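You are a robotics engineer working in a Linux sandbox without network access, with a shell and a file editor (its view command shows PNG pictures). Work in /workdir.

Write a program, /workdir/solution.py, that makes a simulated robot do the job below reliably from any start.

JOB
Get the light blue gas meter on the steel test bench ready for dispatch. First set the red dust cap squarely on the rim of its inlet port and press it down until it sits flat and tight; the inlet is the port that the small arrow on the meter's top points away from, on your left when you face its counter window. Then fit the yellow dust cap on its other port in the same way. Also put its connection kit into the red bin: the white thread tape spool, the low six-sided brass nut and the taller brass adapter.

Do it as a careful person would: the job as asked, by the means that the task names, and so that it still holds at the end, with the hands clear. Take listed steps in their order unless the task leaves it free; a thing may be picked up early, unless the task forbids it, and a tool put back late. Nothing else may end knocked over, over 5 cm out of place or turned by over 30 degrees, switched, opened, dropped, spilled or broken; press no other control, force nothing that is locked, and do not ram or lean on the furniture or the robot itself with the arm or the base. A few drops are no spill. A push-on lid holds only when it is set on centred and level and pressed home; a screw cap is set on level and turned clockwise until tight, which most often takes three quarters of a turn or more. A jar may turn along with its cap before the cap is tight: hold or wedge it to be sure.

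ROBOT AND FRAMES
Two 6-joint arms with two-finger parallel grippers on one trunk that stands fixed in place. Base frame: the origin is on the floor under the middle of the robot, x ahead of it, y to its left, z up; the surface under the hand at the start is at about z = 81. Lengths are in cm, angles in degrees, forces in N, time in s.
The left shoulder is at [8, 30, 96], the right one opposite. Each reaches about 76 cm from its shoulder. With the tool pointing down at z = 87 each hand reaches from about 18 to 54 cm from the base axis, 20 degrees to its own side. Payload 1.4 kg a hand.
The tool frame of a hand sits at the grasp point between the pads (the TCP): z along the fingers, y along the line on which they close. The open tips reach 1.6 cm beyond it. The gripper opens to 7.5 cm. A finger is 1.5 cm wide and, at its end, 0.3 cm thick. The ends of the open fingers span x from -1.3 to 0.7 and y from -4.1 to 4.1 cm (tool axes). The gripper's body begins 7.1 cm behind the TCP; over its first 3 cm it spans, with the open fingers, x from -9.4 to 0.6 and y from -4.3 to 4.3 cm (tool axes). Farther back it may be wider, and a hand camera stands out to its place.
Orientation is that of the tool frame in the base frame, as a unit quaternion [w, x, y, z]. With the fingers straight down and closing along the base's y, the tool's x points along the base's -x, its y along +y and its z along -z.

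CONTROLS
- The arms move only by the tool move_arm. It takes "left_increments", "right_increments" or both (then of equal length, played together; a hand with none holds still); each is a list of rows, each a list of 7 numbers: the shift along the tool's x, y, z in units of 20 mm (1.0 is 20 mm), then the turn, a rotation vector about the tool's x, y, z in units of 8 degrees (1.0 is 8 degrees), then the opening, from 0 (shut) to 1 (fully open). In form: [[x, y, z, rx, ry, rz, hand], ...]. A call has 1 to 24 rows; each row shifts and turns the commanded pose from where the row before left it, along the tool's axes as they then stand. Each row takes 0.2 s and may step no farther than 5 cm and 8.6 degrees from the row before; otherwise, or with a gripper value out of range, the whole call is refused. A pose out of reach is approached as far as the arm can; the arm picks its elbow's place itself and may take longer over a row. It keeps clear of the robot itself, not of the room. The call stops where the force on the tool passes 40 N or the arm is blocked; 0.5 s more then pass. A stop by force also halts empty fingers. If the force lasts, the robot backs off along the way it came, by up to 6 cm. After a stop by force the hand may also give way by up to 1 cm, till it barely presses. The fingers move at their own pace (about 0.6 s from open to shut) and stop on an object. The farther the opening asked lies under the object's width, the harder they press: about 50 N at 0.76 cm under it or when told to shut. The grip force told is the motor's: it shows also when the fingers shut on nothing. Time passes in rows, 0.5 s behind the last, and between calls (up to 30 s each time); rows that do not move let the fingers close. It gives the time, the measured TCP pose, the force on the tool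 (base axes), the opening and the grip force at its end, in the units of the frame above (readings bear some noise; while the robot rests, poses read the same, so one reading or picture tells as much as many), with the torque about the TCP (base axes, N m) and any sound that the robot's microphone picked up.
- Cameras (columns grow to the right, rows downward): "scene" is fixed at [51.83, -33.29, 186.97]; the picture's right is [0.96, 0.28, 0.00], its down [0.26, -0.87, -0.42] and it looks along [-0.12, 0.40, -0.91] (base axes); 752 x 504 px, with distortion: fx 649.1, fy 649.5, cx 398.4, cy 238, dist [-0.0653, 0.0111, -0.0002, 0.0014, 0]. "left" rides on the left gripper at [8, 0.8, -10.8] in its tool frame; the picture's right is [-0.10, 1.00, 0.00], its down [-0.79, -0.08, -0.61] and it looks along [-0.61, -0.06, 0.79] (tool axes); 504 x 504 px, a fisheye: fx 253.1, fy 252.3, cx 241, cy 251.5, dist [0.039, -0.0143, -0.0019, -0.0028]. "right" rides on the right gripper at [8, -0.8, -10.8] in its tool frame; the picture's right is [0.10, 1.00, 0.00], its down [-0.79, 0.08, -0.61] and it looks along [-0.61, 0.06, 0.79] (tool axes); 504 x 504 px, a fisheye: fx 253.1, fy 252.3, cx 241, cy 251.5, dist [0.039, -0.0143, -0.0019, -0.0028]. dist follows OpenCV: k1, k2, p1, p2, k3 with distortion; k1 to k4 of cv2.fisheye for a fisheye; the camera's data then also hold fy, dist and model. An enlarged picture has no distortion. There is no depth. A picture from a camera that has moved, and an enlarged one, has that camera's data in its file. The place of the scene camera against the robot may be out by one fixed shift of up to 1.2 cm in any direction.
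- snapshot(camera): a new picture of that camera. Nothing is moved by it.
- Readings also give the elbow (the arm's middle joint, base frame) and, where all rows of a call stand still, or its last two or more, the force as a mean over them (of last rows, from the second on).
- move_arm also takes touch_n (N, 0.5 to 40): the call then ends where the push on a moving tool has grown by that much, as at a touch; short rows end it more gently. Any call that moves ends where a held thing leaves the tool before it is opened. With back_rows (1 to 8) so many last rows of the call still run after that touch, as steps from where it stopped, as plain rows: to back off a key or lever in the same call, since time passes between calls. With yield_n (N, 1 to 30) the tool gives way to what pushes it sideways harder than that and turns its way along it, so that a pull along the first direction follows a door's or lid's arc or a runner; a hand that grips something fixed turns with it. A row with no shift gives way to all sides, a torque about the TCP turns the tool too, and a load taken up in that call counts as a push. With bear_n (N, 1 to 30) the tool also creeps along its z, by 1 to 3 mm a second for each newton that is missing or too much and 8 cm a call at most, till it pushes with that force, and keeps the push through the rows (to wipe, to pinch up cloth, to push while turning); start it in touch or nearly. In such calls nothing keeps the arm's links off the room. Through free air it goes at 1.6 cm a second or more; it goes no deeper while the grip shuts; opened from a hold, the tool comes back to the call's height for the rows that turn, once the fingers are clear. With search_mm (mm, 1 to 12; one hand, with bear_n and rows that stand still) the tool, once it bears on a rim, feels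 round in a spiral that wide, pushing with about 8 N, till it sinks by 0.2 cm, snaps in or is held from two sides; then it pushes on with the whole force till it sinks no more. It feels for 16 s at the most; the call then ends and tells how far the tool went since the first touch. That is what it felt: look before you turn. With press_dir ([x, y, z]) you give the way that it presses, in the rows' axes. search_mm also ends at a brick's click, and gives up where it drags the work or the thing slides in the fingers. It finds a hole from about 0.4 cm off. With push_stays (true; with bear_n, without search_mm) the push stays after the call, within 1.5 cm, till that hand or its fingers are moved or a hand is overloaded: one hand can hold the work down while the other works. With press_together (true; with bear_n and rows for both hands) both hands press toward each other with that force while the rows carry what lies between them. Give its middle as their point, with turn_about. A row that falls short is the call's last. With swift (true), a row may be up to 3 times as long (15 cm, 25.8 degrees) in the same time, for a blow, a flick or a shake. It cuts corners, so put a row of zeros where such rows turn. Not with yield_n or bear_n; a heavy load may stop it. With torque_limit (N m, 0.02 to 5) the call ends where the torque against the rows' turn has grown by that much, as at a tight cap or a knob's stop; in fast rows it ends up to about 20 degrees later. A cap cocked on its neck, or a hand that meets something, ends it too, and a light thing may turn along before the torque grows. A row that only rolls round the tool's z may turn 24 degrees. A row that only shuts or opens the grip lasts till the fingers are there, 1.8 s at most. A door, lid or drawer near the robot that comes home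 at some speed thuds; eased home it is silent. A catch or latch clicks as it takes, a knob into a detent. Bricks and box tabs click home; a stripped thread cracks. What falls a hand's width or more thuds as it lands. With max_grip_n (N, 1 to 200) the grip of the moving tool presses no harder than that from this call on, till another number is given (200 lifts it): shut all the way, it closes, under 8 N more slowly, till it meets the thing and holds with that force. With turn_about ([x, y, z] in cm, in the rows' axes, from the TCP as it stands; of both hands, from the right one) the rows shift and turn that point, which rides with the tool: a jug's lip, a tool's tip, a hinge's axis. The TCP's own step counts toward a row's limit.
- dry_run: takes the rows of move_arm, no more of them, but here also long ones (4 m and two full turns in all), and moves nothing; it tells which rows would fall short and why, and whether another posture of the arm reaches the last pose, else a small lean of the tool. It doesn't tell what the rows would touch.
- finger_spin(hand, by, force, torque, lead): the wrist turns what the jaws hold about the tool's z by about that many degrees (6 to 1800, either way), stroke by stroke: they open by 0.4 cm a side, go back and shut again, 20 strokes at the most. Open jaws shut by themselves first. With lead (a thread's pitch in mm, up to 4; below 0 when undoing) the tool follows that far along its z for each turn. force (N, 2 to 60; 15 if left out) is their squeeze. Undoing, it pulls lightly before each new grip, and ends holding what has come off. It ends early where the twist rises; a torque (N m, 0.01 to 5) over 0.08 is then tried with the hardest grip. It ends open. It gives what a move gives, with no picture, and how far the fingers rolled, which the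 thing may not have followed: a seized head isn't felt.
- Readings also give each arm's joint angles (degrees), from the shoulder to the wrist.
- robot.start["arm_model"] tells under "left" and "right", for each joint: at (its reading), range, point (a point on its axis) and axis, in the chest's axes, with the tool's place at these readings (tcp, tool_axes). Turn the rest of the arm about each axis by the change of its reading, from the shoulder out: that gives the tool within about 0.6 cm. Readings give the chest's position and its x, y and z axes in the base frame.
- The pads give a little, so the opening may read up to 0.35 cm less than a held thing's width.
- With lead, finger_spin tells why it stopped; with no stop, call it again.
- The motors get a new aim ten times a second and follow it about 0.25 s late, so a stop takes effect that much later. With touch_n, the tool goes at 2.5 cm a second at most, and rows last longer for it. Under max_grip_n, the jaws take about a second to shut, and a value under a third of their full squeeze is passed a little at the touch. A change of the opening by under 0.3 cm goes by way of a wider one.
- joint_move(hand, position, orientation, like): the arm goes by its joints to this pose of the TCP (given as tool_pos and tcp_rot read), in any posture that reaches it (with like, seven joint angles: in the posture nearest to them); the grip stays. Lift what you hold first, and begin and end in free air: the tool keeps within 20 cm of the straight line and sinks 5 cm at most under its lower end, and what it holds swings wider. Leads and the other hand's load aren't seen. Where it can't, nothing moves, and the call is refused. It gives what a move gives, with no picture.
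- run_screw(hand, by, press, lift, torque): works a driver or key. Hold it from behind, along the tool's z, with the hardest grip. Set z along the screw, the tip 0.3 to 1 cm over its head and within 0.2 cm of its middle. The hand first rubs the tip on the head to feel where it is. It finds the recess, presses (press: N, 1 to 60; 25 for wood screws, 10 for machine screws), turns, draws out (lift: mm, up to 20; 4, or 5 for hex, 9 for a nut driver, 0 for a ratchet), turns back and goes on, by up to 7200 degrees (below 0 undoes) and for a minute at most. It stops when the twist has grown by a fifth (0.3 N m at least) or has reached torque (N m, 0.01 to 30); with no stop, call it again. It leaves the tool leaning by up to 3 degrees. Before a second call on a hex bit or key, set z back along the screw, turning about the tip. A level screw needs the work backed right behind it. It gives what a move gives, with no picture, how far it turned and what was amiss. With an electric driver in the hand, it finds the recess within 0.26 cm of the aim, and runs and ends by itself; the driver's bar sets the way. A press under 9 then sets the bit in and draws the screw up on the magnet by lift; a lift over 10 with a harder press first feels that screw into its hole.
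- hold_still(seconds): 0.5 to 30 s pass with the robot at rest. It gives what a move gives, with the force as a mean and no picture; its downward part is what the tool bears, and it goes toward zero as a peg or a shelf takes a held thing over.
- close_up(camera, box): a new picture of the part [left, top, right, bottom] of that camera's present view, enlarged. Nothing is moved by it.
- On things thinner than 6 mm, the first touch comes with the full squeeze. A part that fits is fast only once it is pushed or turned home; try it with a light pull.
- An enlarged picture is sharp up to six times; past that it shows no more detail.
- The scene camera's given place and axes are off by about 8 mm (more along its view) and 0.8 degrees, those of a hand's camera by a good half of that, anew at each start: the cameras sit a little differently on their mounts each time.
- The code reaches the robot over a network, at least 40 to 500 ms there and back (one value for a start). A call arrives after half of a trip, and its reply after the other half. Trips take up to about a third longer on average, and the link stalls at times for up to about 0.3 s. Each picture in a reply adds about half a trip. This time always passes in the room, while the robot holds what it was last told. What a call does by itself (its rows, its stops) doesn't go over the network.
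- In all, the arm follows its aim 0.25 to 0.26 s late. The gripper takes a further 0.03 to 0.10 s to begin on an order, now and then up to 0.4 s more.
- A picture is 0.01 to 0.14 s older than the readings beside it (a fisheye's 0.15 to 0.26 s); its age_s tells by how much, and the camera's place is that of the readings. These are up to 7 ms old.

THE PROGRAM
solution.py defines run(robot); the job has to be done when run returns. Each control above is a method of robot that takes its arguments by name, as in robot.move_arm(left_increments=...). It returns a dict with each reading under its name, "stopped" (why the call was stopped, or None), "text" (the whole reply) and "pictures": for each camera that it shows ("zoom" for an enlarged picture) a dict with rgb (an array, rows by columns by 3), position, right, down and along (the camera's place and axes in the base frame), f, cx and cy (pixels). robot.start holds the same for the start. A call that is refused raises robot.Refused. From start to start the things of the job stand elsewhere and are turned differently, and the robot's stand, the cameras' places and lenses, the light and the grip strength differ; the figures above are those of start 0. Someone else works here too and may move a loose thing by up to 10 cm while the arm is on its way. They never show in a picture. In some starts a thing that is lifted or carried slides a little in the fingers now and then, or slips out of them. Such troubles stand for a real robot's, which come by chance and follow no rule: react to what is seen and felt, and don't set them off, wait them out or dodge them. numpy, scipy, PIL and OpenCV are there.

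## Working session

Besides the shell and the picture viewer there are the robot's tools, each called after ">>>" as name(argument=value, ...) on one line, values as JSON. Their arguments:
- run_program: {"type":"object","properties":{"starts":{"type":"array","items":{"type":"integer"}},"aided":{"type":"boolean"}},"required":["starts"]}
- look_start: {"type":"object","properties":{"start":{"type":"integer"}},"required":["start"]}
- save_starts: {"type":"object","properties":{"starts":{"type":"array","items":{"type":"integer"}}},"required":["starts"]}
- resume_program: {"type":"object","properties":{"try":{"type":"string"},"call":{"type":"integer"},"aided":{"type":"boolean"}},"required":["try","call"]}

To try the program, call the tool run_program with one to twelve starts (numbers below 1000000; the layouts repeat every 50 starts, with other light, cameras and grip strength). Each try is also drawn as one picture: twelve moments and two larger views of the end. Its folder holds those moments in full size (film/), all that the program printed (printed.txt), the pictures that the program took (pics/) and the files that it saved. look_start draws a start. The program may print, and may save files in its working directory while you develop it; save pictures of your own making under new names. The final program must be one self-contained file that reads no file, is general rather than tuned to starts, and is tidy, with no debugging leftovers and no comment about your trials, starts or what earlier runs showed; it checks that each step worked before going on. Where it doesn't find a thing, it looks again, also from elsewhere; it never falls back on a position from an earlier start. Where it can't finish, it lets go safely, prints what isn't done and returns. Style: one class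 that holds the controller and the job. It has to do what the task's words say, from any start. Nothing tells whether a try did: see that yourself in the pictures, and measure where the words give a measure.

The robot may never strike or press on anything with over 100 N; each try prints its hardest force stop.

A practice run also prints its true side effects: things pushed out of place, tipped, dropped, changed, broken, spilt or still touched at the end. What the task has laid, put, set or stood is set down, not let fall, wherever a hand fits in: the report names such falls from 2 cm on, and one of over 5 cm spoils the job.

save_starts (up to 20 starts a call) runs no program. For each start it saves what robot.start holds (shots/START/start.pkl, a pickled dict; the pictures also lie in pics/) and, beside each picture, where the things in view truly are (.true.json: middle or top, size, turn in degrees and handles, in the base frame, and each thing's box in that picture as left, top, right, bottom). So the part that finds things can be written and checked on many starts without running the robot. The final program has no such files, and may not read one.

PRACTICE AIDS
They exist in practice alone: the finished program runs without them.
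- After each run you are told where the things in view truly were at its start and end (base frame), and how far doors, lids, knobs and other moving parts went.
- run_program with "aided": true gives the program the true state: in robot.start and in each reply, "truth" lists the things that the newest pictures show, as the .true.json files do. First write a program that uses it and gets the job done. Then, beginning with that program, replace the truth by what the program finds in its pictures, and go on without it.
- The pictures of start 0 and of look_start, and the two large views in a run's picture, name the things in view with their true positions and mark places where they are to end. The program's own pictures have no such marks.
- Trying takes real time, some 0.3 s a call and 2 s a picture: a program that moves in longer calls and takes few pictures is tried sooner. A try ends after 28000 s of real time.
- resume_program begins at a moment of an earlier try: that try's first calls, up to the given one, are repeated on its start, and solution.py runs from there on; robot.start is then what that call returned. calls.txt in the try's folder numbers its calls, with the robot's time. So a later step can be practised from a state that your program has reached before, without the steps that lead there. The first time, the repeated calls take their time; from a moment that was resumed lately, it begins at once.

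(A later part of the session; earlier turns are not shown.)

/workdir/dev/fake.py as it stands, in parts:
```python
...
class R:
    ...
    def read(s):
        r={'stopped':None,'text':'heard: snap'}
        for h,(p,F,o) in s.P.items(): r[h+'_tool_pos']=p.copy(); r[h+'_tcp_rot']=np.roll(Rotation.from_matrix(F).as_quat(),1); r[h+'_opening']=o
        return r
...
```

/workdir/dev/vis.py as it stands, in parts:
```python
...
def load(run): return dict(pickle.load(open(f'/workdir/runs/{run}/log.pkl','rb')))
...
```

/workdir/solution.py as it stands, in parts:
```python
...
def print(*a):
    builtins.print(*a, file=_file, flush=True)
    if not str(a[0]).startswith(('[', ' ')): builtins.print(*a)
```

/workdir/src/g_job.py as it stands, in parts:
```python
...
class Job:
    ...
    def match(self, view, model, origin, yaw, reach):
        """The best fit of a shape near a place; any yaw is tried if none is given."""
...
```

```bash
cd /workdir; cat > dev/audit.py <<'E'
import sys,glob,pickle,re,numpy as np
np.set_printoptions(suppress=True,precision=1,linewidth=200)
for d in sorted(glob.glob(f'/workdir/runs/{sys.argv[1]}_start*')):
    L=pickle.load(open(d+'/log.pkl','rb')); T=open(d+'/log.txt').read().splitlines()
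    call={int(m[2]):int(m[1]) for l in T for m in [re.match(r'\[(\d+) \d+\]\s+fit#(\d+)',l)] if m}
    last={}; moves=[]; caps={}
    for i,e in enumerate(L):
        for t in e['truth']:
            if 'foot_top_z' not in t: continue
            c=np.array(t['centre'])
            if t['name'] in('gas meter','flat-cell bin'):
                p=last.get(t['name'])
                if p is not None and np.linalg.norm(c-p[0])>0.25: moves.append(f"{t['name'][-5:]} {c-p[0]} calls {p[1]}-{call.get(i)}")
                last[t['name']]=(c,call.get(i),t['yaw'])
            if t['name']=='dust cap' and c[2]>100:
                m=last['gas meter']; a=np.radians(m[2]); o=(c-m[0])[:2]@np.array([[np.cos(a),-np.sin(a)],[np.sin(a),np.cos(a)]])
                if abs(abs(o[0])-6.5)<0.4 and c[2]<108.8: caps['in' if o[0]<0 else 'out']=(c[2],t['tilt'],caps.get('in' if o[0]<0 else 'out',(0,0,call.get(i)))[2])
    txt='\n'.join(T)
    seats=[len(re.findall('fit#\d+ port',s.split('== press')[0]))-1 for s in txt.split('== seat')[1:]]
    press=[len(re.findall('\] travel',s.split('==')[0])) for s in txt.split('== press')[1:]]
    tilts=re.findall(r'== seat (\w)',txt),[re.findall(r'tilt (\d+)',s.split('seated')[0])[-1] for s in txt.split('== seat')[1:]]
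    print(d.split('start')[1],'caps',caps,'snaps',txt.count('heard: snap'),'seat looks',seats,'press',press,tilts,'surveys',txt.count('== survey'),moves,set(re.findall('heard: (.*)',txt))-{'snap'} or '')
E
python dev/audit.py 029 2>&1 | grep -v -i "warn\|findall"; grep -h "== pick left nut" -A25 runs/029_*/log.txt | grep fingers | awk '{printf "%s ", $NF}'
```

```text
102 caps {'in': (np.float64(108.5), 0, 101), 'out': (np.float64(108.5), 0, 145)} snaps 2 seat looks [4, 2] press [1, 1] (['r', 'r'], ['83', '62']) surveys 1 ['meter [ 24.8 -24.8   9. ] calls 38-38', 'meter [-24.8  24.8  -9. ] calls 38-38', 'meter [ 24.8 -24.8   9. ] calls 38-38', 'meter [-24.8  24.8  -9. ] calls 38-40', 'meter [ 24.8 -24.8   9. ] calls 40-40', 'meter [-24.8  24.8  -9. ] calls 40-41', 'meter [ 24.8 -24.8   9. ] calls 41-41', 'meter [-24.8  24.8  -9. ] calls 41-None', 'meter [ 24.8 -24.8   9. ] calls None-None', 'meter [-24.8  24.8  -9. ] calls None-44', 'meter [ 24.8 -24.8   9. ] calls 44-44', 'meter [-24.8  24.8  -9. ] calls 44-46', 'meter [ 24.8 -24.8   9. ] calls 46-46', 'meter [-24.8  24.8  -9. ] calls 46-48', 'meter [ 24.8 -24.8   9. ] calls 57-57', 'meter [-24.8  24.8  -9. ] calls 57-58', 'meter [ 24.8 -24.8   9. ] calls 58-58', 'meter [-24.8  24.8  -9. ] calls 58-60', 'meter [ 24.8 -24.8   9. ] calls 60-60', 'meter [-24.8  24.8  -9. ] calls 60-60', 'meter [ 24.8 -24.8   9. ] calls 60-60', 'meter [-24.8  24.8  -9. ] calls 60-67', 'meter [ 24.8 -24.8   9. ] calls 67-67', 'meter [-24.8  24.8  -9. ] calls 67-68', 'meter [ 24.8 -24.8   9. ] calls 68-68', 'meter [-24.8  24.8  -9. ] calls 68-68', 'meter [ 24.8 -24.8   9. ] calls 68-68', 'meter [-24.8  24.8  -9. ] calls 68-88', 'meter [ 24.8 -24.8   9. ] calls 88-88', 'meter [-24.8  24.8  -9. ] calls 88-89', 'meter [ 24.8 -24.8   9. ] calls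 89-89', 'meter [-24.8  24.8  -9. ] calls 89-101', 'meter [ 24.8 -24.8   9. ] calls 101-101', 'meter [-24.8  24.8  -9. ] calls 101-106', 'meter [ 24.8 -24.8   9. ] calls 106-106', 'meter [-24.8  24.8  -9. ] calls 106-114', 'meter [ 24.8 -24.8   9. ] calls 114-114', 'meter [-24.8  24.8  -9. ] calls 114-116', 'meter [ 24.8 -24.8   9. ] calls 116-116', 'meter [-24.8  24.8  -9. ] calls 116-118', 'meter [ 24.8 -24.8   9. ] calls 118-118', 'meter [-24.8  24.8  -9. ] calls 118-126', 'meter [ 24.8 -24.8   9. ] calls 126-126', 'meter [-24.8  24.8  -9. ] calls 126-127', 'meter [ 24.8 -24.8   9. ] calls 127-127', 'meter [-24.8  24.8  -9. ] calls 127-129', 'meter [ 24.8 -24.8   9. ] calls 129-129', 'meter [-24.8  24.8  -9. ] calls 129-132', 'meter [ 24.8 -24.8   9. ] calls 132-132', 'meter [-24.8  24.8  -9. ] calls 132-133', 'meter [ 24.8 -24.8   9. ] calls 133-133', 'meter [-24.8  24.8  -9. ] calls 133-133', 'meter [ 24.8 -24.8   9. ] calls 133-133', 'meter [-24.8  24.8  -9. ] calls 133-145', 'meter [ 24.8 -24.8   9. ] calls 145-145', 'meter [-24.8  24.8  -9. ] calls 145-150', 'meter [ 24.8 -24.8   9. ] calls 150-150', 'meter [-24.8  24.8  -9. ] calls 150-163', 'meter [ 24.8 -24.8   9. ] calls 163-163', 'meter [-24.8  24.8  -9. ] calls 163-165'] 
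104 caps {'in': (np.float64(108.6), 0, 63), 'out': (np.float64(108.5), 0, 107)} snaps 2 seat looks [2, 2] press [1, 1] (['r', 'r'], ['55', '63']) surveys 1 ['meter [ 32.5 -15.8   9. ] calls 30-30', 'meter [-32.5  15.8  -9. ] calls 30-33', 'meter [ 32.5 -15.8   9. ] calls 46-46', 'meter [-32.5  15.8  -9. ] calls 46-47', 'meter [ 32.5 -15.8   9. ] calls 47-47', 'meter [-32.5  15.8  -9. ] calls 47-49', 'meter [ 32.5 -15.8   9. ] calls 49-49', 'meter [-32.5  15.8  -9. ] calls 49-53', 'meter [ 32.5 -15.8   9. ] calls 53-53', 'meter [-32.5  15.8  -9. ] calls 53-54', 'meter [ 32.5 -15.8   9. ] calls 54-54', 'meter [-32.5  15.8  -9. ] calls 54-54', 'meter [ 32.5 -15.8   9. ] calls 54-54', 'meter [-32.5  15.8  -9. ] calls 54-63', 'meter [ 32.5 -15.8   9. ] calls 63-63', 'meter [-32.5  15.8  -9. ] calls 63-68', 'meter [ 32.5 -15.8   9. ] calls 68-68', 'meter [-32.5  15.8  -9. ] calls 68-77', 'meter [ 32.5 -15.8   9. ] calls 77-77', 'meter [-32.5  15.8  -9. ] calls 77-79', 'meter [ 32.5 -15.8   9. ] calls 79-79', 'meter [-32.5  15.8  -9. ] calls 79-81', 'meter [ 32.5 -15.8   9. ] calls 81-81', 'meter [-32.5  15.8  -9. ] calls 81-89', 'meter [ 32.5 -15.8   9. ] calls 89-89', 'meter [-32.5  15.8  -9. ] calls 89-90', 'meter [ 32.5 -15.8   9. ] calls 90-90', 'meter [-32.5  15.8  -9. ] calls 90-92', 'meter [ 32.5 -15.8   9. ] calls 92-92', 'meter [-32.5  15.8  -9. ] calls 92-96', 'meter [ 32.5 -15.8   9. ] calls 96-96', 'meter [-32.5  15.8  -9. ] calls 96-97', 'meter [ 32.5 -15.8   9. ] calls 97-97', 'meter [-32.5  15.8  -9. ] calls 97-97', 'meter [ 32.5 -15.8   9. ] calls 97-97', 'meter [-32.5  15.8  -9. ] calls 97-107', 'meter [ 32.5 -15.8   9. ] calls 107-107', 'meter [-32.5  15.8  -9. ] calls 107-112', 'meter [ 32.5 -15.8   9. ] calls 112-112', 'meter [-32.5  15.8  -9. ] calls 112-127',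 'l bin [-1.1  9.2  0. ] calls 129-131'] 
105 caps {'in': (np.float64(108.6), 0, 75), 'out': (np.float64(108.5), 0, 127)} snaps 2 seat looks [2, 1] press [1, 1] (['r', 'r'], ['58', '55']) surveys 1 ['meter [ 28.5 -13.4   9. ] calls 39-39', 'meter [-28.5  13.4  -9. ] calls 39-41', 'meter [ 28.5 -13.4   9. ] calls 45-45', 'meter [-28.5  13.4  -9. ] calls 45-47', 'meter [ 28.5 -13.4   9. ] calls 47-47', 'meter [-28.5  13.4  -9. ] calls 47-54', 'meter [ 28.5 -13.4   9. ] calls 54-54', 'meter [-28.5  13.4  -9. ] calls 54-55', 'meter [ 28.5 -13.4   9. ] calls 55-55', 'meter [-28.5  13.4  -9. ] calls 55-57', 'meter [ 28.5 -13.4   9. ] calls 57-57', 'meter [-28.5  13.4  -9. ] calls 57-61', 'meter [ 28.5 -13.4   9. ] calls 61-61', 'meter [-28.5  13.4  -9. ] calls 61-62', 'meter [ 28.5 -13.4   9. ] calls 62-62', 'meter [-28.5  13.4  -9. ] calls 62-62', 'meter [ 28.5 -13.4   9. ] calls 62-62', 'meter [-28.5  13.4  -9. ] calls 62-75', 'meter [ 28.5 -13.4   9. ] calls 75-75', 'meter [-28.5  13.4  -9. ] calls 75-80', 'meter [ 28.5 -13.4   9. ] calls 80-80', 'meter [-28.5  13.4  -9. ] calls 80-92', 'meter [ 28.5 -13.4   9. ] calls 92-92', 'meter [-28.5  13.4  -9. ] calls 92-94', 'meter [ 28.5 -13.4   9. ] calls 94-94', 'meter [-28.5  13.4  -9. ] calls 94-96', 'meter [ 28.5 -13.4   9. ] calls 96-96', 'meter [-28.5  13.4  -9. ] calls 96-103', 'meter [ 28.5 -13.4   9. ] calls 103-103', 'meter [-28.5  13.4  -9. ] calls 103-104', 'meter [ 28.5 -13.4   9. ] calls 104-104', 'meter [-28.5  13.4  -9. ] calls 104-106', 'meter [ 28.5 -13.4   9. ] calls 106-106', 'meter [-28.5  13.4  -9. ] calls 106-111', 'meter [ 28.5 -13.4   9. ] calls 111-111', 'meter [-28.5  13.4  -9. ] calls 111-112', 'meter [ 28.5 -13.4   9. ] calls 112-112', 'meter [-28.5  13.4  -9. ] calls 112-127', 'meter [ 28.5 -13.4   9.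 ] calls 127-127', 'meter [-28.5  13.4  -9. ] calls 127-132', 'meter [ 28.5 -13.4   9. ] calls 132-132', 'meter [-28.5  13.4  -9. ] calls 132-132', 'meter [ 28.5 -13.4   9. ] calls 132-132', 'meter [-28.5  13.4  -9. ] calls 132-146', 'meter [ 28.5 -13.4   9. ] calls 146-146', 'meter [-28.5  13.4  -9. ] calls 146-148'] 
106 caps {'in': (np.float64(108.6), 0, 97), 'out': (np.float64(108.5), 0, 145)} snaps 2 seat looks [3, 1] press [1, 1] (['r', 'r'], ['67', '52']) surveys 1 ['meter [ 27.9 -20.2   9. ] calls 38-38', 'meter [-27.9  20.2  -9. ] calls 38-40', 'meter [ 27.9 -20.2   9. ] calls 40-40', 'meter [-27.9  20.2  -9. ] calls 40-41', 'meter [ 27.9 -20.2   9. ] calls 41-41', 'meter [-27.9  20.2  -9. ] calls 41-None', 'meter [ 27.9 -20.2   9. ] calls None-None', 'meter [-27.9  20.2  -9. ] calls None-44', 'meter [ 27.9 -20.2   9. ] calls 62-62', 'meter [-27.9  20.2  -9. ] calls 62-63', 'meter [ 27.9 -20.2   9. ] calls 63-63', 'meter [-27.9  20.2  -9. ] calls 63-65', 'meter [ 27.9 -20.2   9. ] calls 65-65', 'meter [-27.9  20.2  -9. ] calls 65-77', 'meter [ 27.9 -20.2   9. ] calls 77-77', 'meter [-27.9  20.2  -9. ] calls 77-78', 'meter [ 27.9 -20.2   9. ] calls 78-78', 'meter [-27.9  20.2  -9. ] calls 78-80', 'meter [ 27.9 -20.2   9. ] calls 80-80', 'meter [-27.9  20.2  -9. ] calls 80-80', 'meter [ 27.9 -20.2   9. ] calls 80-80', 'meter [-27.9  20.2  -9. ] calls 80-85', 'meter [ 27.9 -20.2   9. ] calls 85-85', 'meter [-27.9  20.2  -9. ] calls 85-86', 'meter [ 27.9 -20.2   9. ] calls 86-86', 'meter [-27.9  20.2  -9. ] calls 86-86', 'meter [ 27.9 -20.2   9. ] calls 86-86', 'meter [-27.9  20.2  -9. ] calls 86-97', 'meter [ 27.9 -20.2   9. ] calls 97-97', 'meter [-27.9  20.2  -9. ] calls 97-102', 'meter [ 27.9 -20.2   9. ] calls 102-102', 'meter [-27.9  20.2  -9. ] calls 102-114',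 'meter [ 27.9 -20.2   9. ] calls 114-114', 'meter [-27.9  20.2  -9. ] calls 114-116', 'meter [ 27.9 -20.2   9. ] calls 116-116', 'meter [-27.9  20.2  -9. ] calls 116-118', 'meter [ 27.9 -20.2   9. ] calls 125-125', 'meter [-27.9  20.2  -9. ] calls 125-126', 'meter [ 27.9 -20.2   9. ] calls 126-126', 'meter [-27.9  20.2  -9. ] calls 126-128', 'meter [ 27.9 -20.2   9. ] calls 128-128', 'meter [-27.9  20.2  -9. ] calls 128-133', 'meter [ 27.9 -20.2   9. ] calls 133-133', 'meter [-27.9  20.2  -9. ] calls 133-134', 'meter [ 27.9 -20.2   9. ] calls 134-134', 'meter [-27.9  20.2  -9. ] calls 134-145', 'meter [ 27.9 -20.2   9. ] calls 145-145', 'meter [-27.9  20.2  -9. ] calls 145-150', 'meter [ 27.9 -20.2   9. ] calls 150-150', 'meter [-27.9  20.2  -9. ] calls 150-165'] 
109 caps {'in': (np.float64(108.6), 0, 73), 'out': (np.float64(108.6), 0, 120)} snaps 2 seat looks [3, 1] press [1, 1] (['l', 'r'], ['63', '51']) surveys 1 ['meter [ 33.4 -27.2   9. ] calls 33-33', 'meter [-33.4  27.2  -9. ] calls 33-34', 'meter [ 33.4 -27.2   9. ] calls 34-34', 'meter [-33.4  27.2  -9. ] calls 34-None', 'meter [ 33.4 -27.2   9. ] calls None-None', 'meter [-33.4  27.2  -9. ] calls None-40', 'meter [ 33.4 -27.2   9. ] calls 40-40', 'meter [-33.4  27.2  -9. ] calls 40-41', 'meter [ 33.4 -27.2   9. ] calls 41-41', 'meter [-33.4  27.2  -9. ] calls 41-43', 'meter [ 33.4 -27.2   9. ] calls 43-43', 'meter [-33.4  27.2  -9. ] calls 43-45', 'meter [ 33.4 -27.2   9. ] calls 45-45', 'meter [-33.4  27.2  -9. ] calls 45-52', 'meter [ 33.4 -27.2   9. ] calls 94-94', 'meter [-33.4  27.2  -9. ] calls 94-96', 'meter [ 33.4 -27.2   9. ] calls 96-96', 'meter [-33.4  27.2  -9. ] calls 96-103', 'meter [ 33.4 -27.2   9. ] calls 106-106', 'meter [-33.4  27.2  -9. ] calls 106-108', 'meter [ 33.4 -27.2   9. ] calls 108-108',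 'meter [-33.4  27.2  -9. ] calls 108-109', 'meter [ 33.4 -27.2   9. ] calls 109-109', 'meter [-33.3  27.2  -9. ] calls 109-120', 'meter [ 33.3 -27.2   9. ] calls 120-120', 'meter [-33.3  27.2  -9. ] calls 120-125', 'meter [ 33.3 -27.2   9. ] calls 125-125', 'meter [-33.3  27.2  -9. ] calls 125-125', 'meter [ 33.3 -27.2   9. ] calls 125-125', 'meter [-33.3  27.2  -9. ] calls 125-125', 'meter [ 33.3 -27.2   9. ] calls 125-125', 'meter [-33.3  27.2  -9. ] calls 125-125', 'meter [ 33.3 -27.2   9. ] calls 125-125', 'meter [-33.3  27.2  -9. ] calls 125-138'] 
111 caps {'in': (np.float64(108.6), 0, 76), 'out': (np.float64(108.5), 0, 126)} snaps 2 seat looks [3, 2] press [1, 1] (['r', 'r'], ['57', '62']) surveys 1 ['meter [ 27.8 -17.    9. ] calls 44-44', 'meter [-27.8  17.   -9. ] calls 44-46', 'meter [ 27.8 -17.    9. ] calls 46-46', 'meter [-27.8  17.   -9. ] calls 46-46', 'meter [ 27.8 -17.    9. ] calls 46-46', 'meter [-27.8  17.   -9. ] calls 46-47', 'meter [ 27.8 -17.    9. ] calls 47-47', 'meter [-27.8  17.   -9. ] calls 47-None', 'meter [ 27.8 -17.    9. ] calls None-None', 'meter [-27.8  17.   -9. ] calls None-50', 'meter [ 27.8 -17.    9. ] calls 50-50', 'meter [-27.8  17.   -9. ] calls 50-52', 'meter [ 27.8 -17.    9. ] calls 52-52', 'meter [-27.8  17.   -9. ] calls 52-59', 'meter [ 27.8 -17.    9. ] calls 59-59', 'meter [-27.8  17.   -9. ] calls 59-60', 'meter [ 27.8 -17.    9. ] calls 60-60', 'meter [-27.8  17.   -9. ] calls 60-62', 'meter [ 27.8 -17.    9. ] calls 62-62', 'meter [-27.8  17.   -9. ] calls 62-62', 'meter [ 27.8 -17.    9. ] calls 62-62', 'meter [-27.8  17.   -9. ] calls 62-64', 'meter [ 27.8 -17.    9. ] calls 64-64', 'meter [-27.8  17.   -9. ] calls 64-65', 'meter [ 27.8 -17.    9. ] calls 65-65', 'meter [-27.8  17.   -9. ] calls 65-65', 'meter [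 27.8 -17.    9. ] calls 65-65', 'meter [-27.8  17.   -9. ] calls 65-76', 'meter [ 27.8 -17.    9. ] calls 76-76', 'meter [-27.8  17.   -9. ] calls 76-81', 'meter [ 27.8 -17.    9. ] calls 81-81', 'meter [-27.8  17.   -9. ] calls 81-93', 'meter [ 27.8 -17.    9. ] calls 93-93', 'meter [-27.8  17.   -9. ] calls 93-96', 'meter [ 27.8 -17.    9. ] calls 96-96', 'meter [-27.8  17.   -9. ] calls 96-98', 'meter [ 27.8 -17.    9. ] calls 105-105', 'meter [-27.8  17.   -9. ] calls 105-106', 'meter [ 27.8 -17.    9. ] calls 106-106', 'meter [-27.8  17.   -9. ] calls 106-108', 'meter [ 27.8 -17.    9. ] calls 108-108', 'meter [-27.8  17.   -9. ] calls 108-114', 'meter [ 27.8 -17.    9. ] calls 114-114', 'meter [-27.8  17.   -9. ] calls 114-115', 'meter [ 27.8 -17.    9. ] calls 115-115', 'meter [-27.8  17.   -9. ] calls 115-115', 'meter [ 27.8 -17.    9. ] calls 115-115', 'meter [-27.8  17.   -9. ] calls 115-126', 'meter [ 27.8 -17.    9. ] calls 126-126', 'meter [-27.7  17.   -9. ] calls 126-131', 'meter [ 27.7 -17.    9. ] calls 131-131', 'meter [-27.7  17.   -9. ] calls 131-142'] 
112 caps {'in': (np.float64(108.5), 0, 66), 'out': (np.float64(108.6), 0, 114)} snaps 2 seat looks [2, 2] press [1, 1] (['r', 'r'], ['55', '42']) surveys 1 ['meter [ 30.3 -17.6   9. ] calls 30-30', 'meter [-30.3  17.6  -9. ] calls 30-33', 'meter [ 30.3 -17.6   9. ] calls 33-33', 'meter [-30.3  17.6  -9. ] calls 33-34', 'meter [ 30.3 -17.6   9. ] calls 34-34', 'meter [-30.3  17.6  -9. ] calls 34-None', 'meter [ 30.3 -17.6   9. ] calls None-None', 'meter [-30.3  17.6  -9. ] calls None-37', 'meter [ 30.3 -17.6   9. ] calls 46-46', 'meter [-30.3  17.6  -9. ] calls 46-46', 'meter [ 30.3 -17.6   9. ] calls 46-46', 'meter [-30.3  17.6  -9. ] calls 46-47', 'meter [ 30.3 -17.6   9. ] calls 47-47', 'meter [-30.3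  17.6  -9. ] calls 47-49', 'meter [ 30.3 -17.6   9. ] calls 49-49', 'meter [-30.3  17.6  -9. ] calls 49-51', 'meter [ 30.3 -17.6   9. ] calls 51-51', 'meter [-30.3  17.6  -9. ] calls 51-52', 'meter [ 30.3 -17.6   9. ] calls 52-52', 'meter [-30.3  17.6  -9. ] calls 52-52', 'meter [ 30.3 -17.6   9. ] calls 52-52', 'meter [-30.3  17.6  -9. ] calls 52-66', 'meter [ 30.3 -17.6   9. ] calls 66-66', 'meter [-30.3  17.6  -9. ] calls 66-71', 'meter [ 30.3 -17.6   9. ] calls 71-71', 'meter [-30.3  17.6  -9. ] calls 71-83', 'meter [ 30.3 -17.6   9. ] calls 83-83', 'meter [-30.3  17.6  -9. ] calls 83-85', 'meter [ 30.3 -17.6   9. ] calls 85-85', 'meter [-30.3  17.6  -9. ] calls 85-87', 'meter [ 30.3 -17.6   9. ] calls 87-87', 'meter [-30.3  17.6  -9. ] calls 87-94', 'meter [ 30.3 -17.6   9. ] calls 94-94', 'meter [-30.3  17.6  -9. ] calls 94-95', 'meter [ 30.3 -17.6   9. ] calls 95-95', 'meter [-30.3  17.6  -9. ] calls 95-97', 'meter [ 30.3 -17.6   9. ] calls 97-97', 'meter [-30.3  17.6  -9. ] calls 97-97', 'meter [ 30.3 -17.6   9. ] calls 97-97', 'meter [-30.3  17.6  -9. ] calls 97-100', 'meter [ 30.3 -17.6   9. ] calls 100-100', 'meter [-30.3  17.6  -9. ] calls 100-101', 'meter [ 30.3 -17.6   9. ] calls 101-101', 'meter [-30.3  17.6  -9. ] calls 101-114', 'meter [ 30.3 -17.6   9. ] calls 114-114', 'meter [-30.3  17.6  -9. ] calls 114-119', 'meter [ 30.3 -17.6   9. ] calls 119-119', 'meter [-30.3  17.6  -9. ] calls 119-134', 'meter [ 30.3 -17.6   9. ] calls 134-134', 'meter [-30.3  17.6  -9. ] calls 134-136'] 
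113 caps {'in': (np.float64(108.5), 0, 89), 'out': (np.float64(108.6), 0, 140)} snaps 2 seat looks [3, 2] press [1, 1] (['r', 'r'], ['70', '54']) surveys 1 ['meter [ 30.6 -21.1   9. ] calls 31-31', 'meter [-30.6  21.1  -9. ] calls 31-33', 'meter [ 30.6 -21.1   9. ] calls 33-33', 'meter [-30.6  21.1  -9. ] calls 33-34', 'meter [ 30.6 -21.1   9. ] calls 34-34', 'meter [-30.6  21.1  -9. ] calls 34-None', 'meter [ 30.6 -21.1   9. ] calls None-None', 'meter [-30.6  21.1  -9. ] calls None-37', 'meter [ 30.6 -21.1   9. ] calls 54-54', 'meter [-30.6  21.1  -9. ] calls 54-55', 'meter [ 30.6 -21.1   9. ] calls 55-55', 'meter [-30.6  21.1  -9. ] calls 55-58', 'meter [ 30.6 -21.1   9. ] calls 65-65', 'meter [-30.6  21.1  -9. ] calls 65-66', 'meter [ 30.6 -21.1   9. ] calls 66-66', 'meter [-30.6  21.1  -9. ] calls 66-68', 'meter [ 30.6 -21.1   9. ] calls 68-68', 'meter [-30.6  21.1  -9. ] calls 68-68', 'meter [ 30.6 -21.1   9. ] calls 68-68', 'meter [-30.6  21.1  -9. ] calls 68-75', 'meter [ 30.6 -21.1   9. ] calls 75-75', 'meter [-30.6  21.1  -9. ] calls 75-76', 'meter [ 30.6 -21.1   9. ] calls 76-76', 'meter [-30.6  21.1  -9. ] calls 76-76', 'meter [ 30.6 -21.1   9. ] calls 76-76', 'meter [-30.6  21.1  -9. ] calls 76-89', 'meter [ 30.6 -21.1   9. ] calls 89-89', 'meter [-30.6  21.1  -9. ] calls 89-94', 'meter [ 30.6 -21.1   9. ] calls 94-94', 'meter [-30.6  21.1  -9. ] calls 94-106', 'meter [ 30.6 -21.1   9. ] calls 106-106', 'meter [-30.6  21.1  -9. ] calls 106-109', 'meter [ 30.6 -21.1   9. ] calls 109-109', 'meter [-30.6  21.1  -9. ] calls 109-111', 'meter [ 30.6 -21.1   9. ] calls 118-118', 'meter [-30.6  21.1  -9. ] calls 118-119', 'meter [ 30.6 -21.1   9. ] calls 119-119', 'meter [-30.6  21.1  -9. ] calls 119-121', 'meter [ 30.6 -21.1   9. ] calls 121-121', 'meter [-30.6  21.1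  -9. ] calls 121-124', 'meter [ 30.6 -21.1   9. ] calls 124-124', 'meter [-30.6  21.1  -9. ] calls 124-125', 'meter [ 30.6 -21.1   9. ] calls 125-125', 'meter [-30.6  21.1  -9. ] calls 125-125', 'meter [ 30.6 -21.1   9. ] calls 125-125', 'meter [-30.5  21.1  -9. ] calls 125-140', 'meter [ 30.5 -21.1   9. ] calls 140-140', 'meter [-30.5  21.1  -9. ] calls 140-145', 'meter [ 30.5 -21.1   9. ] calls 145-145', 'meter [-30.5  21.1  -9. ] calls 145-160'] 
114 caps {'in': (np.float64(108.6), 0, 81), 'out': (np.float64(108.5), 0, 132)} snaps 2 seat looks [2, 3] press [1, 1] (['r', 'r'], ['38', '65']) surveys 1 ['meter [ 29.7 -16.5   9. ] calls 46-46', 'meter [-29.7  16.5  -9. ] calls 46-49', 'meter [ 29.7 -16.5   9. ] calls 49-49', 'meter [-29.7  16.5  -9. ] calls 49-50', 'meter [ 29.7 -16.5   9. ] calls 50-50', 'meter [-29.7  16.5  -9. ] calls 50-None', 'meter [ 29.7 -16.5   9. ] calls None-None', 'meter [-29.7  16.5  -9. ] calls None-53', 'meter [ 29.7 -16.5   9. ] calls 64-64', 'meter [-29.7  16.5  -9. ] calls 64-65', 'meter [ 29.7 -16.5   9. ] calls 65-65', 'meter [-29.7  16.5  -9. ] calls 65-67', 'meter [ 29.7 -16.5   9. ] calls 67-67', 'meter [-29.7  16.5  -9. ] calls 67-70', 'meter [ 29.7 -16.5   9. ] calls 70-70', 'meter [-29.7  16.5  -9. ] calls 70-71', 'meter [ 29.7 -16.5   9. ] calls 71-71', 'meter [-29.7  16.5  -9. ] calls 71-71', 'meter [ 29.7 -16.5   9. ] calls 71-71', 'meter [-29.7  16.5  -9. ] calls 71-81', 'meter [ 29.7 -16.5   9. ] calls 81-81', 'meter [-29.7  16.5  -9. ] calls 81-86', 'meter [ 29.7 -16.5   9. ] calls 86-86', 'meter [-29.7  16.5  -9. ] calls 86-95', 'meter [ 29.7 -16.5   9. ] calls 95-95', 'meter [-29.7  16.5  -9. ] calls 95-97', 'meter [ 29.7 -16.5   9. ] calls 97-97', 'meter [-29.7  16.5  -9. ] calls 97-99', 'meter [ 29.7 -16.5   9. ] calls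 108-108', 'meter [-29.7  16.5  -9. ] calls 108-109', 'meter [ 29.7 -16.5   9. ] calls 109-109', 'meter [-29.7  16.5  -9. ] calls 109-111', 'meter [ 29.7 -16.5   9. ] calls 111-111', 'meter [-29.7  16.5  -9. ] calls 111-111', 'meter [ 29.7 -16.5   9. ] calls 111-111', 'meter [-29.7  16.5  -9. ] calls 111-118', 'meter [ 29.7 -16.5   9. ] calls 118-118', 'meter [-29.7  16.5  -9. ] calls 118-119', 'meter [ 29.7 -16.5   9. ] calls 119-119', 'meter [-29.7  16.5  -9. ] calls 119-119', 'meter [ 29.7 -16.5   9. ] calls 119-119', 'meter [-29.7  16.5  -9. ] calls 119-132', 'meter [ 29.7 -16.5   9. ] calls 132-132', 'meter [-29.7  16.5  -9. ] calls 132-137', 'meter [ 29.7 -16.5   9. ] calls 137-137', 'meter [-29.7  16.5  -9. ] calls 137-150', 'meter [ 29.7 -16.5   9. ] calls 150-150', 'meter [-29.7  16.5  -9. ] calls 150-152', 'l bin [-2.2  2.1  0. ] calls 154-156'] 
115 caps {'in': (np.float64(108.5), 0, 87), 'out': (np.float64(108.5), 0, 142)} snaps 2 seat looks [3, 2] press [1, 1] (['r', 'r'], ['70', '45']) surveys 1 ['meter [ 30.2 -25.3   9. ] calls 30-30', 'meter [-30.2  25.3  -9. ] calls 30-33', 'meter [ 30.2 -25.3   9. ] calls 33-33', 'meter [-30.2  25.3  -9. ] calls 33-34', 'meter [ 30.2 -25.3   9. ] calls 34-34', 'meter [-30.2  25.3  -9. ] calls 34-None', 'meter [ 30.2 -25.3   9. ] calls None-None', 'meter [-30.2  25.3  -9. ] calls None-37', 'meter [ 30.2 -25.3   9. ] calls 55-55', 'meter [-30.2  25.3  -9. ] calls 55-56', 'meter [ 30.2 -25.3   9. ] calls 56-56', 'meter [-30.2  25.3  -9. ] calls 56-58', 'meter [ 30.2 -25.3   9. ] calls 58-58', 'meter [-30.2  25.3  -9. ] calls 58-68', 'meter [ 30.2 -25.3   9. ] calls 68-68', 'meter [-30.2  25.3  -9. ] calls 68-69', 'meter [ 30.2 -25.3   9. ] calls 69-69', 'meter [-30.2  25.3  -9. ] calls 69-71', 'meter [ 30.2 -25.3   9. ] calls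 71-71', 'meter [-30.2  25.3  -9. ] calls 71-71', 'meter [ 30.2 -25.3   9. ] calls 71-71', 'meter [-30.2  25.3  -9. ] calls 71-75', 'meter [ 30.2 -25.3   9. ] calls 75-75', 'meter [-30.2  25.3  -9. ] calls 75-76', 'meter [ 30.2 -25.3   9. ] calls 76-76', 'meter [-30.2  25.3  -9. ] calls 76-76', 'meter [ 30.2 -25.3   9. ] calls 76-76', 'meter [-30.1  25.3  -9. ] calls 76-87', 'meter [ 30.1 -25.3   9. ] calls 87-87', 'meter [-30.1  25.3  -9. ] calls 87-92', 'meter [ 30.1 -25.3   9. ] calls 92-92', 'meter [-30.1  25.3  -9. ] calls 92-104', 'meter [ 30.1 -25.3   9. ] calls 104-104', 'meter [-30.1  25.3  -9. ] calls 104-107', 'meter [ 30.1 -25.3   9. ] calls 107-107', 'meter [-30.1  25.3  -9. ] calls 107-109', 'meter [ 30.1 -25.3   9. ] calls 109-109', 'meter [-30.1  25.3  -9. ] calls 109-118', 'meter [ 30.1 -25.3   9. ] calls 118-118', 'meter [-30.1  25.3  -9. ] calls 118-119', 'meter [ 30.1 -25.3   9. ] calls 119-119', 'meter [-30.1  25.3  -9. ] calls 119-121', 'meter [ 30.1 -25.3   9. ] calls 121-121', 'meter [-30.1  25.3  -9. ] calls 121-121', 'meter [ 30.1 -25.3   9. ] calls 121-121', 'meter [-30.1  25.3  -9. ] calls 121-126', 'meter [ 30.1 -25.3   9. ] calls 126-126', 'meter [-30.1  25.3  -9. ] calls 126-127', 'meter [ 30.1 -25.3   9. ] calls 127-127', 'meter [-30.1  25.3  -9. ] calls 127-142', 'meter [ 30.1 -25.3   9. ] calls 142-142', 'meter [-30.1  25.3  -9. ] calls 142-147', 'meter [ 30.1 -25.3   9. ] calls 147-147', 'meter [-30.1  25.3  -9. ] calls 147-159'] 
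117 caps {'in': (np.float64(108.6), 0, 67), 'out': (np.float64(108.5), 0, 117)} snaps 2 seat looks [1, 3] press [1, 1] (['r', 'r'], ['45', '71']) surveys 1 ['meter [ 31.5 -19.8   9. ] calls 32-32', 'meter [-31.5  19.8  -9. ] calls 32-33', 'meter [ 31.5 -19.8   9. ] calls 33-33', 'meter [-31.5  19.8  -9. ] calls 33-None', 'meter [ 31.5 -19.8   9. ] calls None-None', 'meter [-31.5  19.8  -9. ] calls None-36', 'meter [ 31.5 -19.8   9. ] calls 49-49', 'meter [-31.5  19.8  -9. ] calls 49-52', 'meter [ 31.5 -19.8   9. ] calls 52-52', 'meter [-31.5  19.8  -9. ] calls 52-53', 'meter [ 31.5 -19.8   9. ] calls 53-53', 'meter [-31.5  19.8  -9. ] calls 53-67', 'meter [ 31.5 -19.8   9. ] calls 67-67', 'meter [-31.5  19.8  -9. ] calls 67-72', 'meter [ 31.5 -19.8   9. ] calls 72-72', 'meter [-31.5  19.8  -9. ] calls 72-72', 'meter [ 31.5 -19.8   9. ] calls 72-72', 'meter [-31.5  19.8  -9. ] calls 72-80', 'meter [ 31.5 -19.8   9. ] calls 83-83', 'meter [-31.5  19.8  -9. ] calls 83-85', 'meter [ 31.5 -19.8   9. ] calls 99-99', 'meter [-31.5  19.8  -9. ] calls 99-99', 'meter [ 31.5 -19.8   9. ] calls 99-99', 'meter [-31.5  19.8  -9. ] calls 99-103', 'meter [ 31.5 -19.8   9. ] calls 103-103', 'meter [-31.5  19.8  -9. ] calls 103-104', 'meter [ 31.5 -19.8   9. ] calls 104-104', 'meter [-31.5  19.8  -9. ] calls 104-104', 'meter [ 31.5 -19.8   9. ] calls 104-104', 'meter [-31.5  19.8  -9. ] calls 104-117', 'meter [ 31.5 -19.8   9. ] calls 117-117', 'meter [-31.5  19.8  -9. ] calls 117-122', 'meter [ 31.5 -19.8   9. ] calls 122-122', 'meter [-31.5  19.8  -9. ] calls 122-122', 'meter [ 31.5 -19.8   9. ] calls 122-122', 'meter [-31.5  19.8  -9. ] calls 122-134'] 
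119 caps {'in': (np.float64(108.6), 0, 80), 'out': (np.float64(108.6), 0, 126)} snaps 2 seat looks [1, 3] press [1, 1] (['r', 'r'], ['48', '82']) surveys 1 ['meter [ 30.3 -17.3   9. ] calls 39-39', 'meter [-30.3  17.3  -9. ] calls 39-39', 'meter [ 30.3 -17.3   9. ] calls 39-39', 'meter [-30.3  17.3  -9. ] calls 39-41', 'meter [ 30.3 -17.3   9. ] calls 41-41', 'meter [-30.3  17.3  -9. ] calls 41-42', 'meter [ 30.3 -17.3   9. ] calls 42-42', 'meter [-30.3  17.3  -9. ] calls 42-None', 'meter [ 30.3 -17.3   9. ] calls None-None', 'meter [-30.3  17.3  -9. ] calls None-45', 'meter [ 30.3 -17.3   9. ] calls 45-45', 'meter [-30.3  17.3  -9. ] calls 45-47', 'meter [ 30.3 -17.3   9. ] calls 47-47', 'meter [-30.3  17.3  -9. ] calls 47-59', 'meter [ 30.3 -17.3   9. ] calls 59-59', 'meter [-30.3  17.3  -9. ] calls 59-60', 'meter [ 30.3 -17.3   9. ] calls 60-60', 'meter [-30.3  17.3  -9. ] calls 60-62', 'meter [ 30.3 -17.3   9. ] calls 62-62', 'meter [-30.3  17.3  -9. ] calls 62-65', 'meter [ 30.3 -17.3   9. ] calls 65-65', 'meter [-30.3  17.3  -9. ] calls 65-66', 'meter [ 30.3 -17.3   9. ] calls 66-66', 'meter [-30.2  17.3  -9. ] calls 66-80', 'meter [ 30.2 -17.3   9. ] calls 80-80', 'meter [-30.2  17.3  -9. ] calls 80-85', 'meter [ 30.2 -17.3   9. ] calls 85-85', 'meter [-30.2  17.3  -9. ] calls 85-93', 'meter [ 30.2 -17.3   9. ] calls 93-93', 'meter [-30.2  17.3  -9. ] calls 93-96', 'meter [ 30.2 -17.3   9. ] calls 96-96', 'meter [-30.2  17.3  -9. ] calls 96-99', 'meter [ 30.2 -17.3   9. ] calls 99-99', 'meter [-30.2  17.3  -9. ] calls 99-108', 'meter [ 30.2 -17.3   9. ] calls 108-108', 'meter [-30.2  17.3  -9. ] calls 108-109', 'meter [ 30.2 -17.3   9. ] calls 109-109', 'meter [-30.2  17.3  -9. ] calls 109-111', 'meter [ 30.2 -17.3   9. ] calls 111-111', 'meter [-30.2  17.3  -9. ]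 calls 111-111', 'meter [ 30.2 -17.3   9. ] calls 111-111', 'meter [-30.2  17.3  -9. ] calls 111-113', 'meter [ 30.2 -17.3   9. ] calls 113-113', 'meter [-30.2  17.3  -9. ] calls 113-114', 'meter [ 30.2 -17.3   9. ] calls 114-114', 'meter [-30.2  17.3  -9. ] calls 114-114', 'meter [ 30.2 -17.3   9. ] calls 114-114', 'meter [-30.2  17.3  -9. ] calls 114-126', 'meter [ 30.2 -17.3   9. ] calls 126-126', 'meter [-30.2  17.3  -9. ] calls 126-131', 'meter [ 30.2 -17.3   9. ] calls 131-131', 'meter [-30.2  17.3  -9. ] calls 131-147'] 
3.75 4.66 3.73 4.64 3.71 4.63 3.77 4.64 3.74 4.66 3.75 4.65 3.72 4.64 3.78 4.67 3.75 3.77 4.63 3.74 4.66 3.73 4.64 
```

```bash
cd /workdir; ls; cat build.sh; wc -l src/*
```

```text
build.sh
dev
pics
runs
shots
solution.py
src
src_v1
src_v2
src_v3
src_v4
start0
#!/bin/bash
# ./build.sh -> clean solution ; ./build.sh dev -> with logging to log.txt
cd /workdir
cat src/[a-z]_*.py > solution.py
if [ "$1" = dev ]; then
cat dev/wrap.py >> solution.py
cat >> solution.py <<'F'
import builtins
_file = open('log.txt', 'w')
def print(*a):
    builtins.print(*a, file=_file, flush=True)
    if not str(a[0]).startswith(('[', ' ')): builtins.print(*a)
F
fi
python -c "import ast;ast.parse(open('solution.py').read())" && wc -l solution.py
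   88 src/a_head.py
   68 src/b_camera.py
   67 src/c_shapes.py
   74 src/d_models.py
  128 src/e_fit.py
  100 src/e_spot.py
  143 src/f_arm.py
  817 src/g_job.py
 1485 total
```

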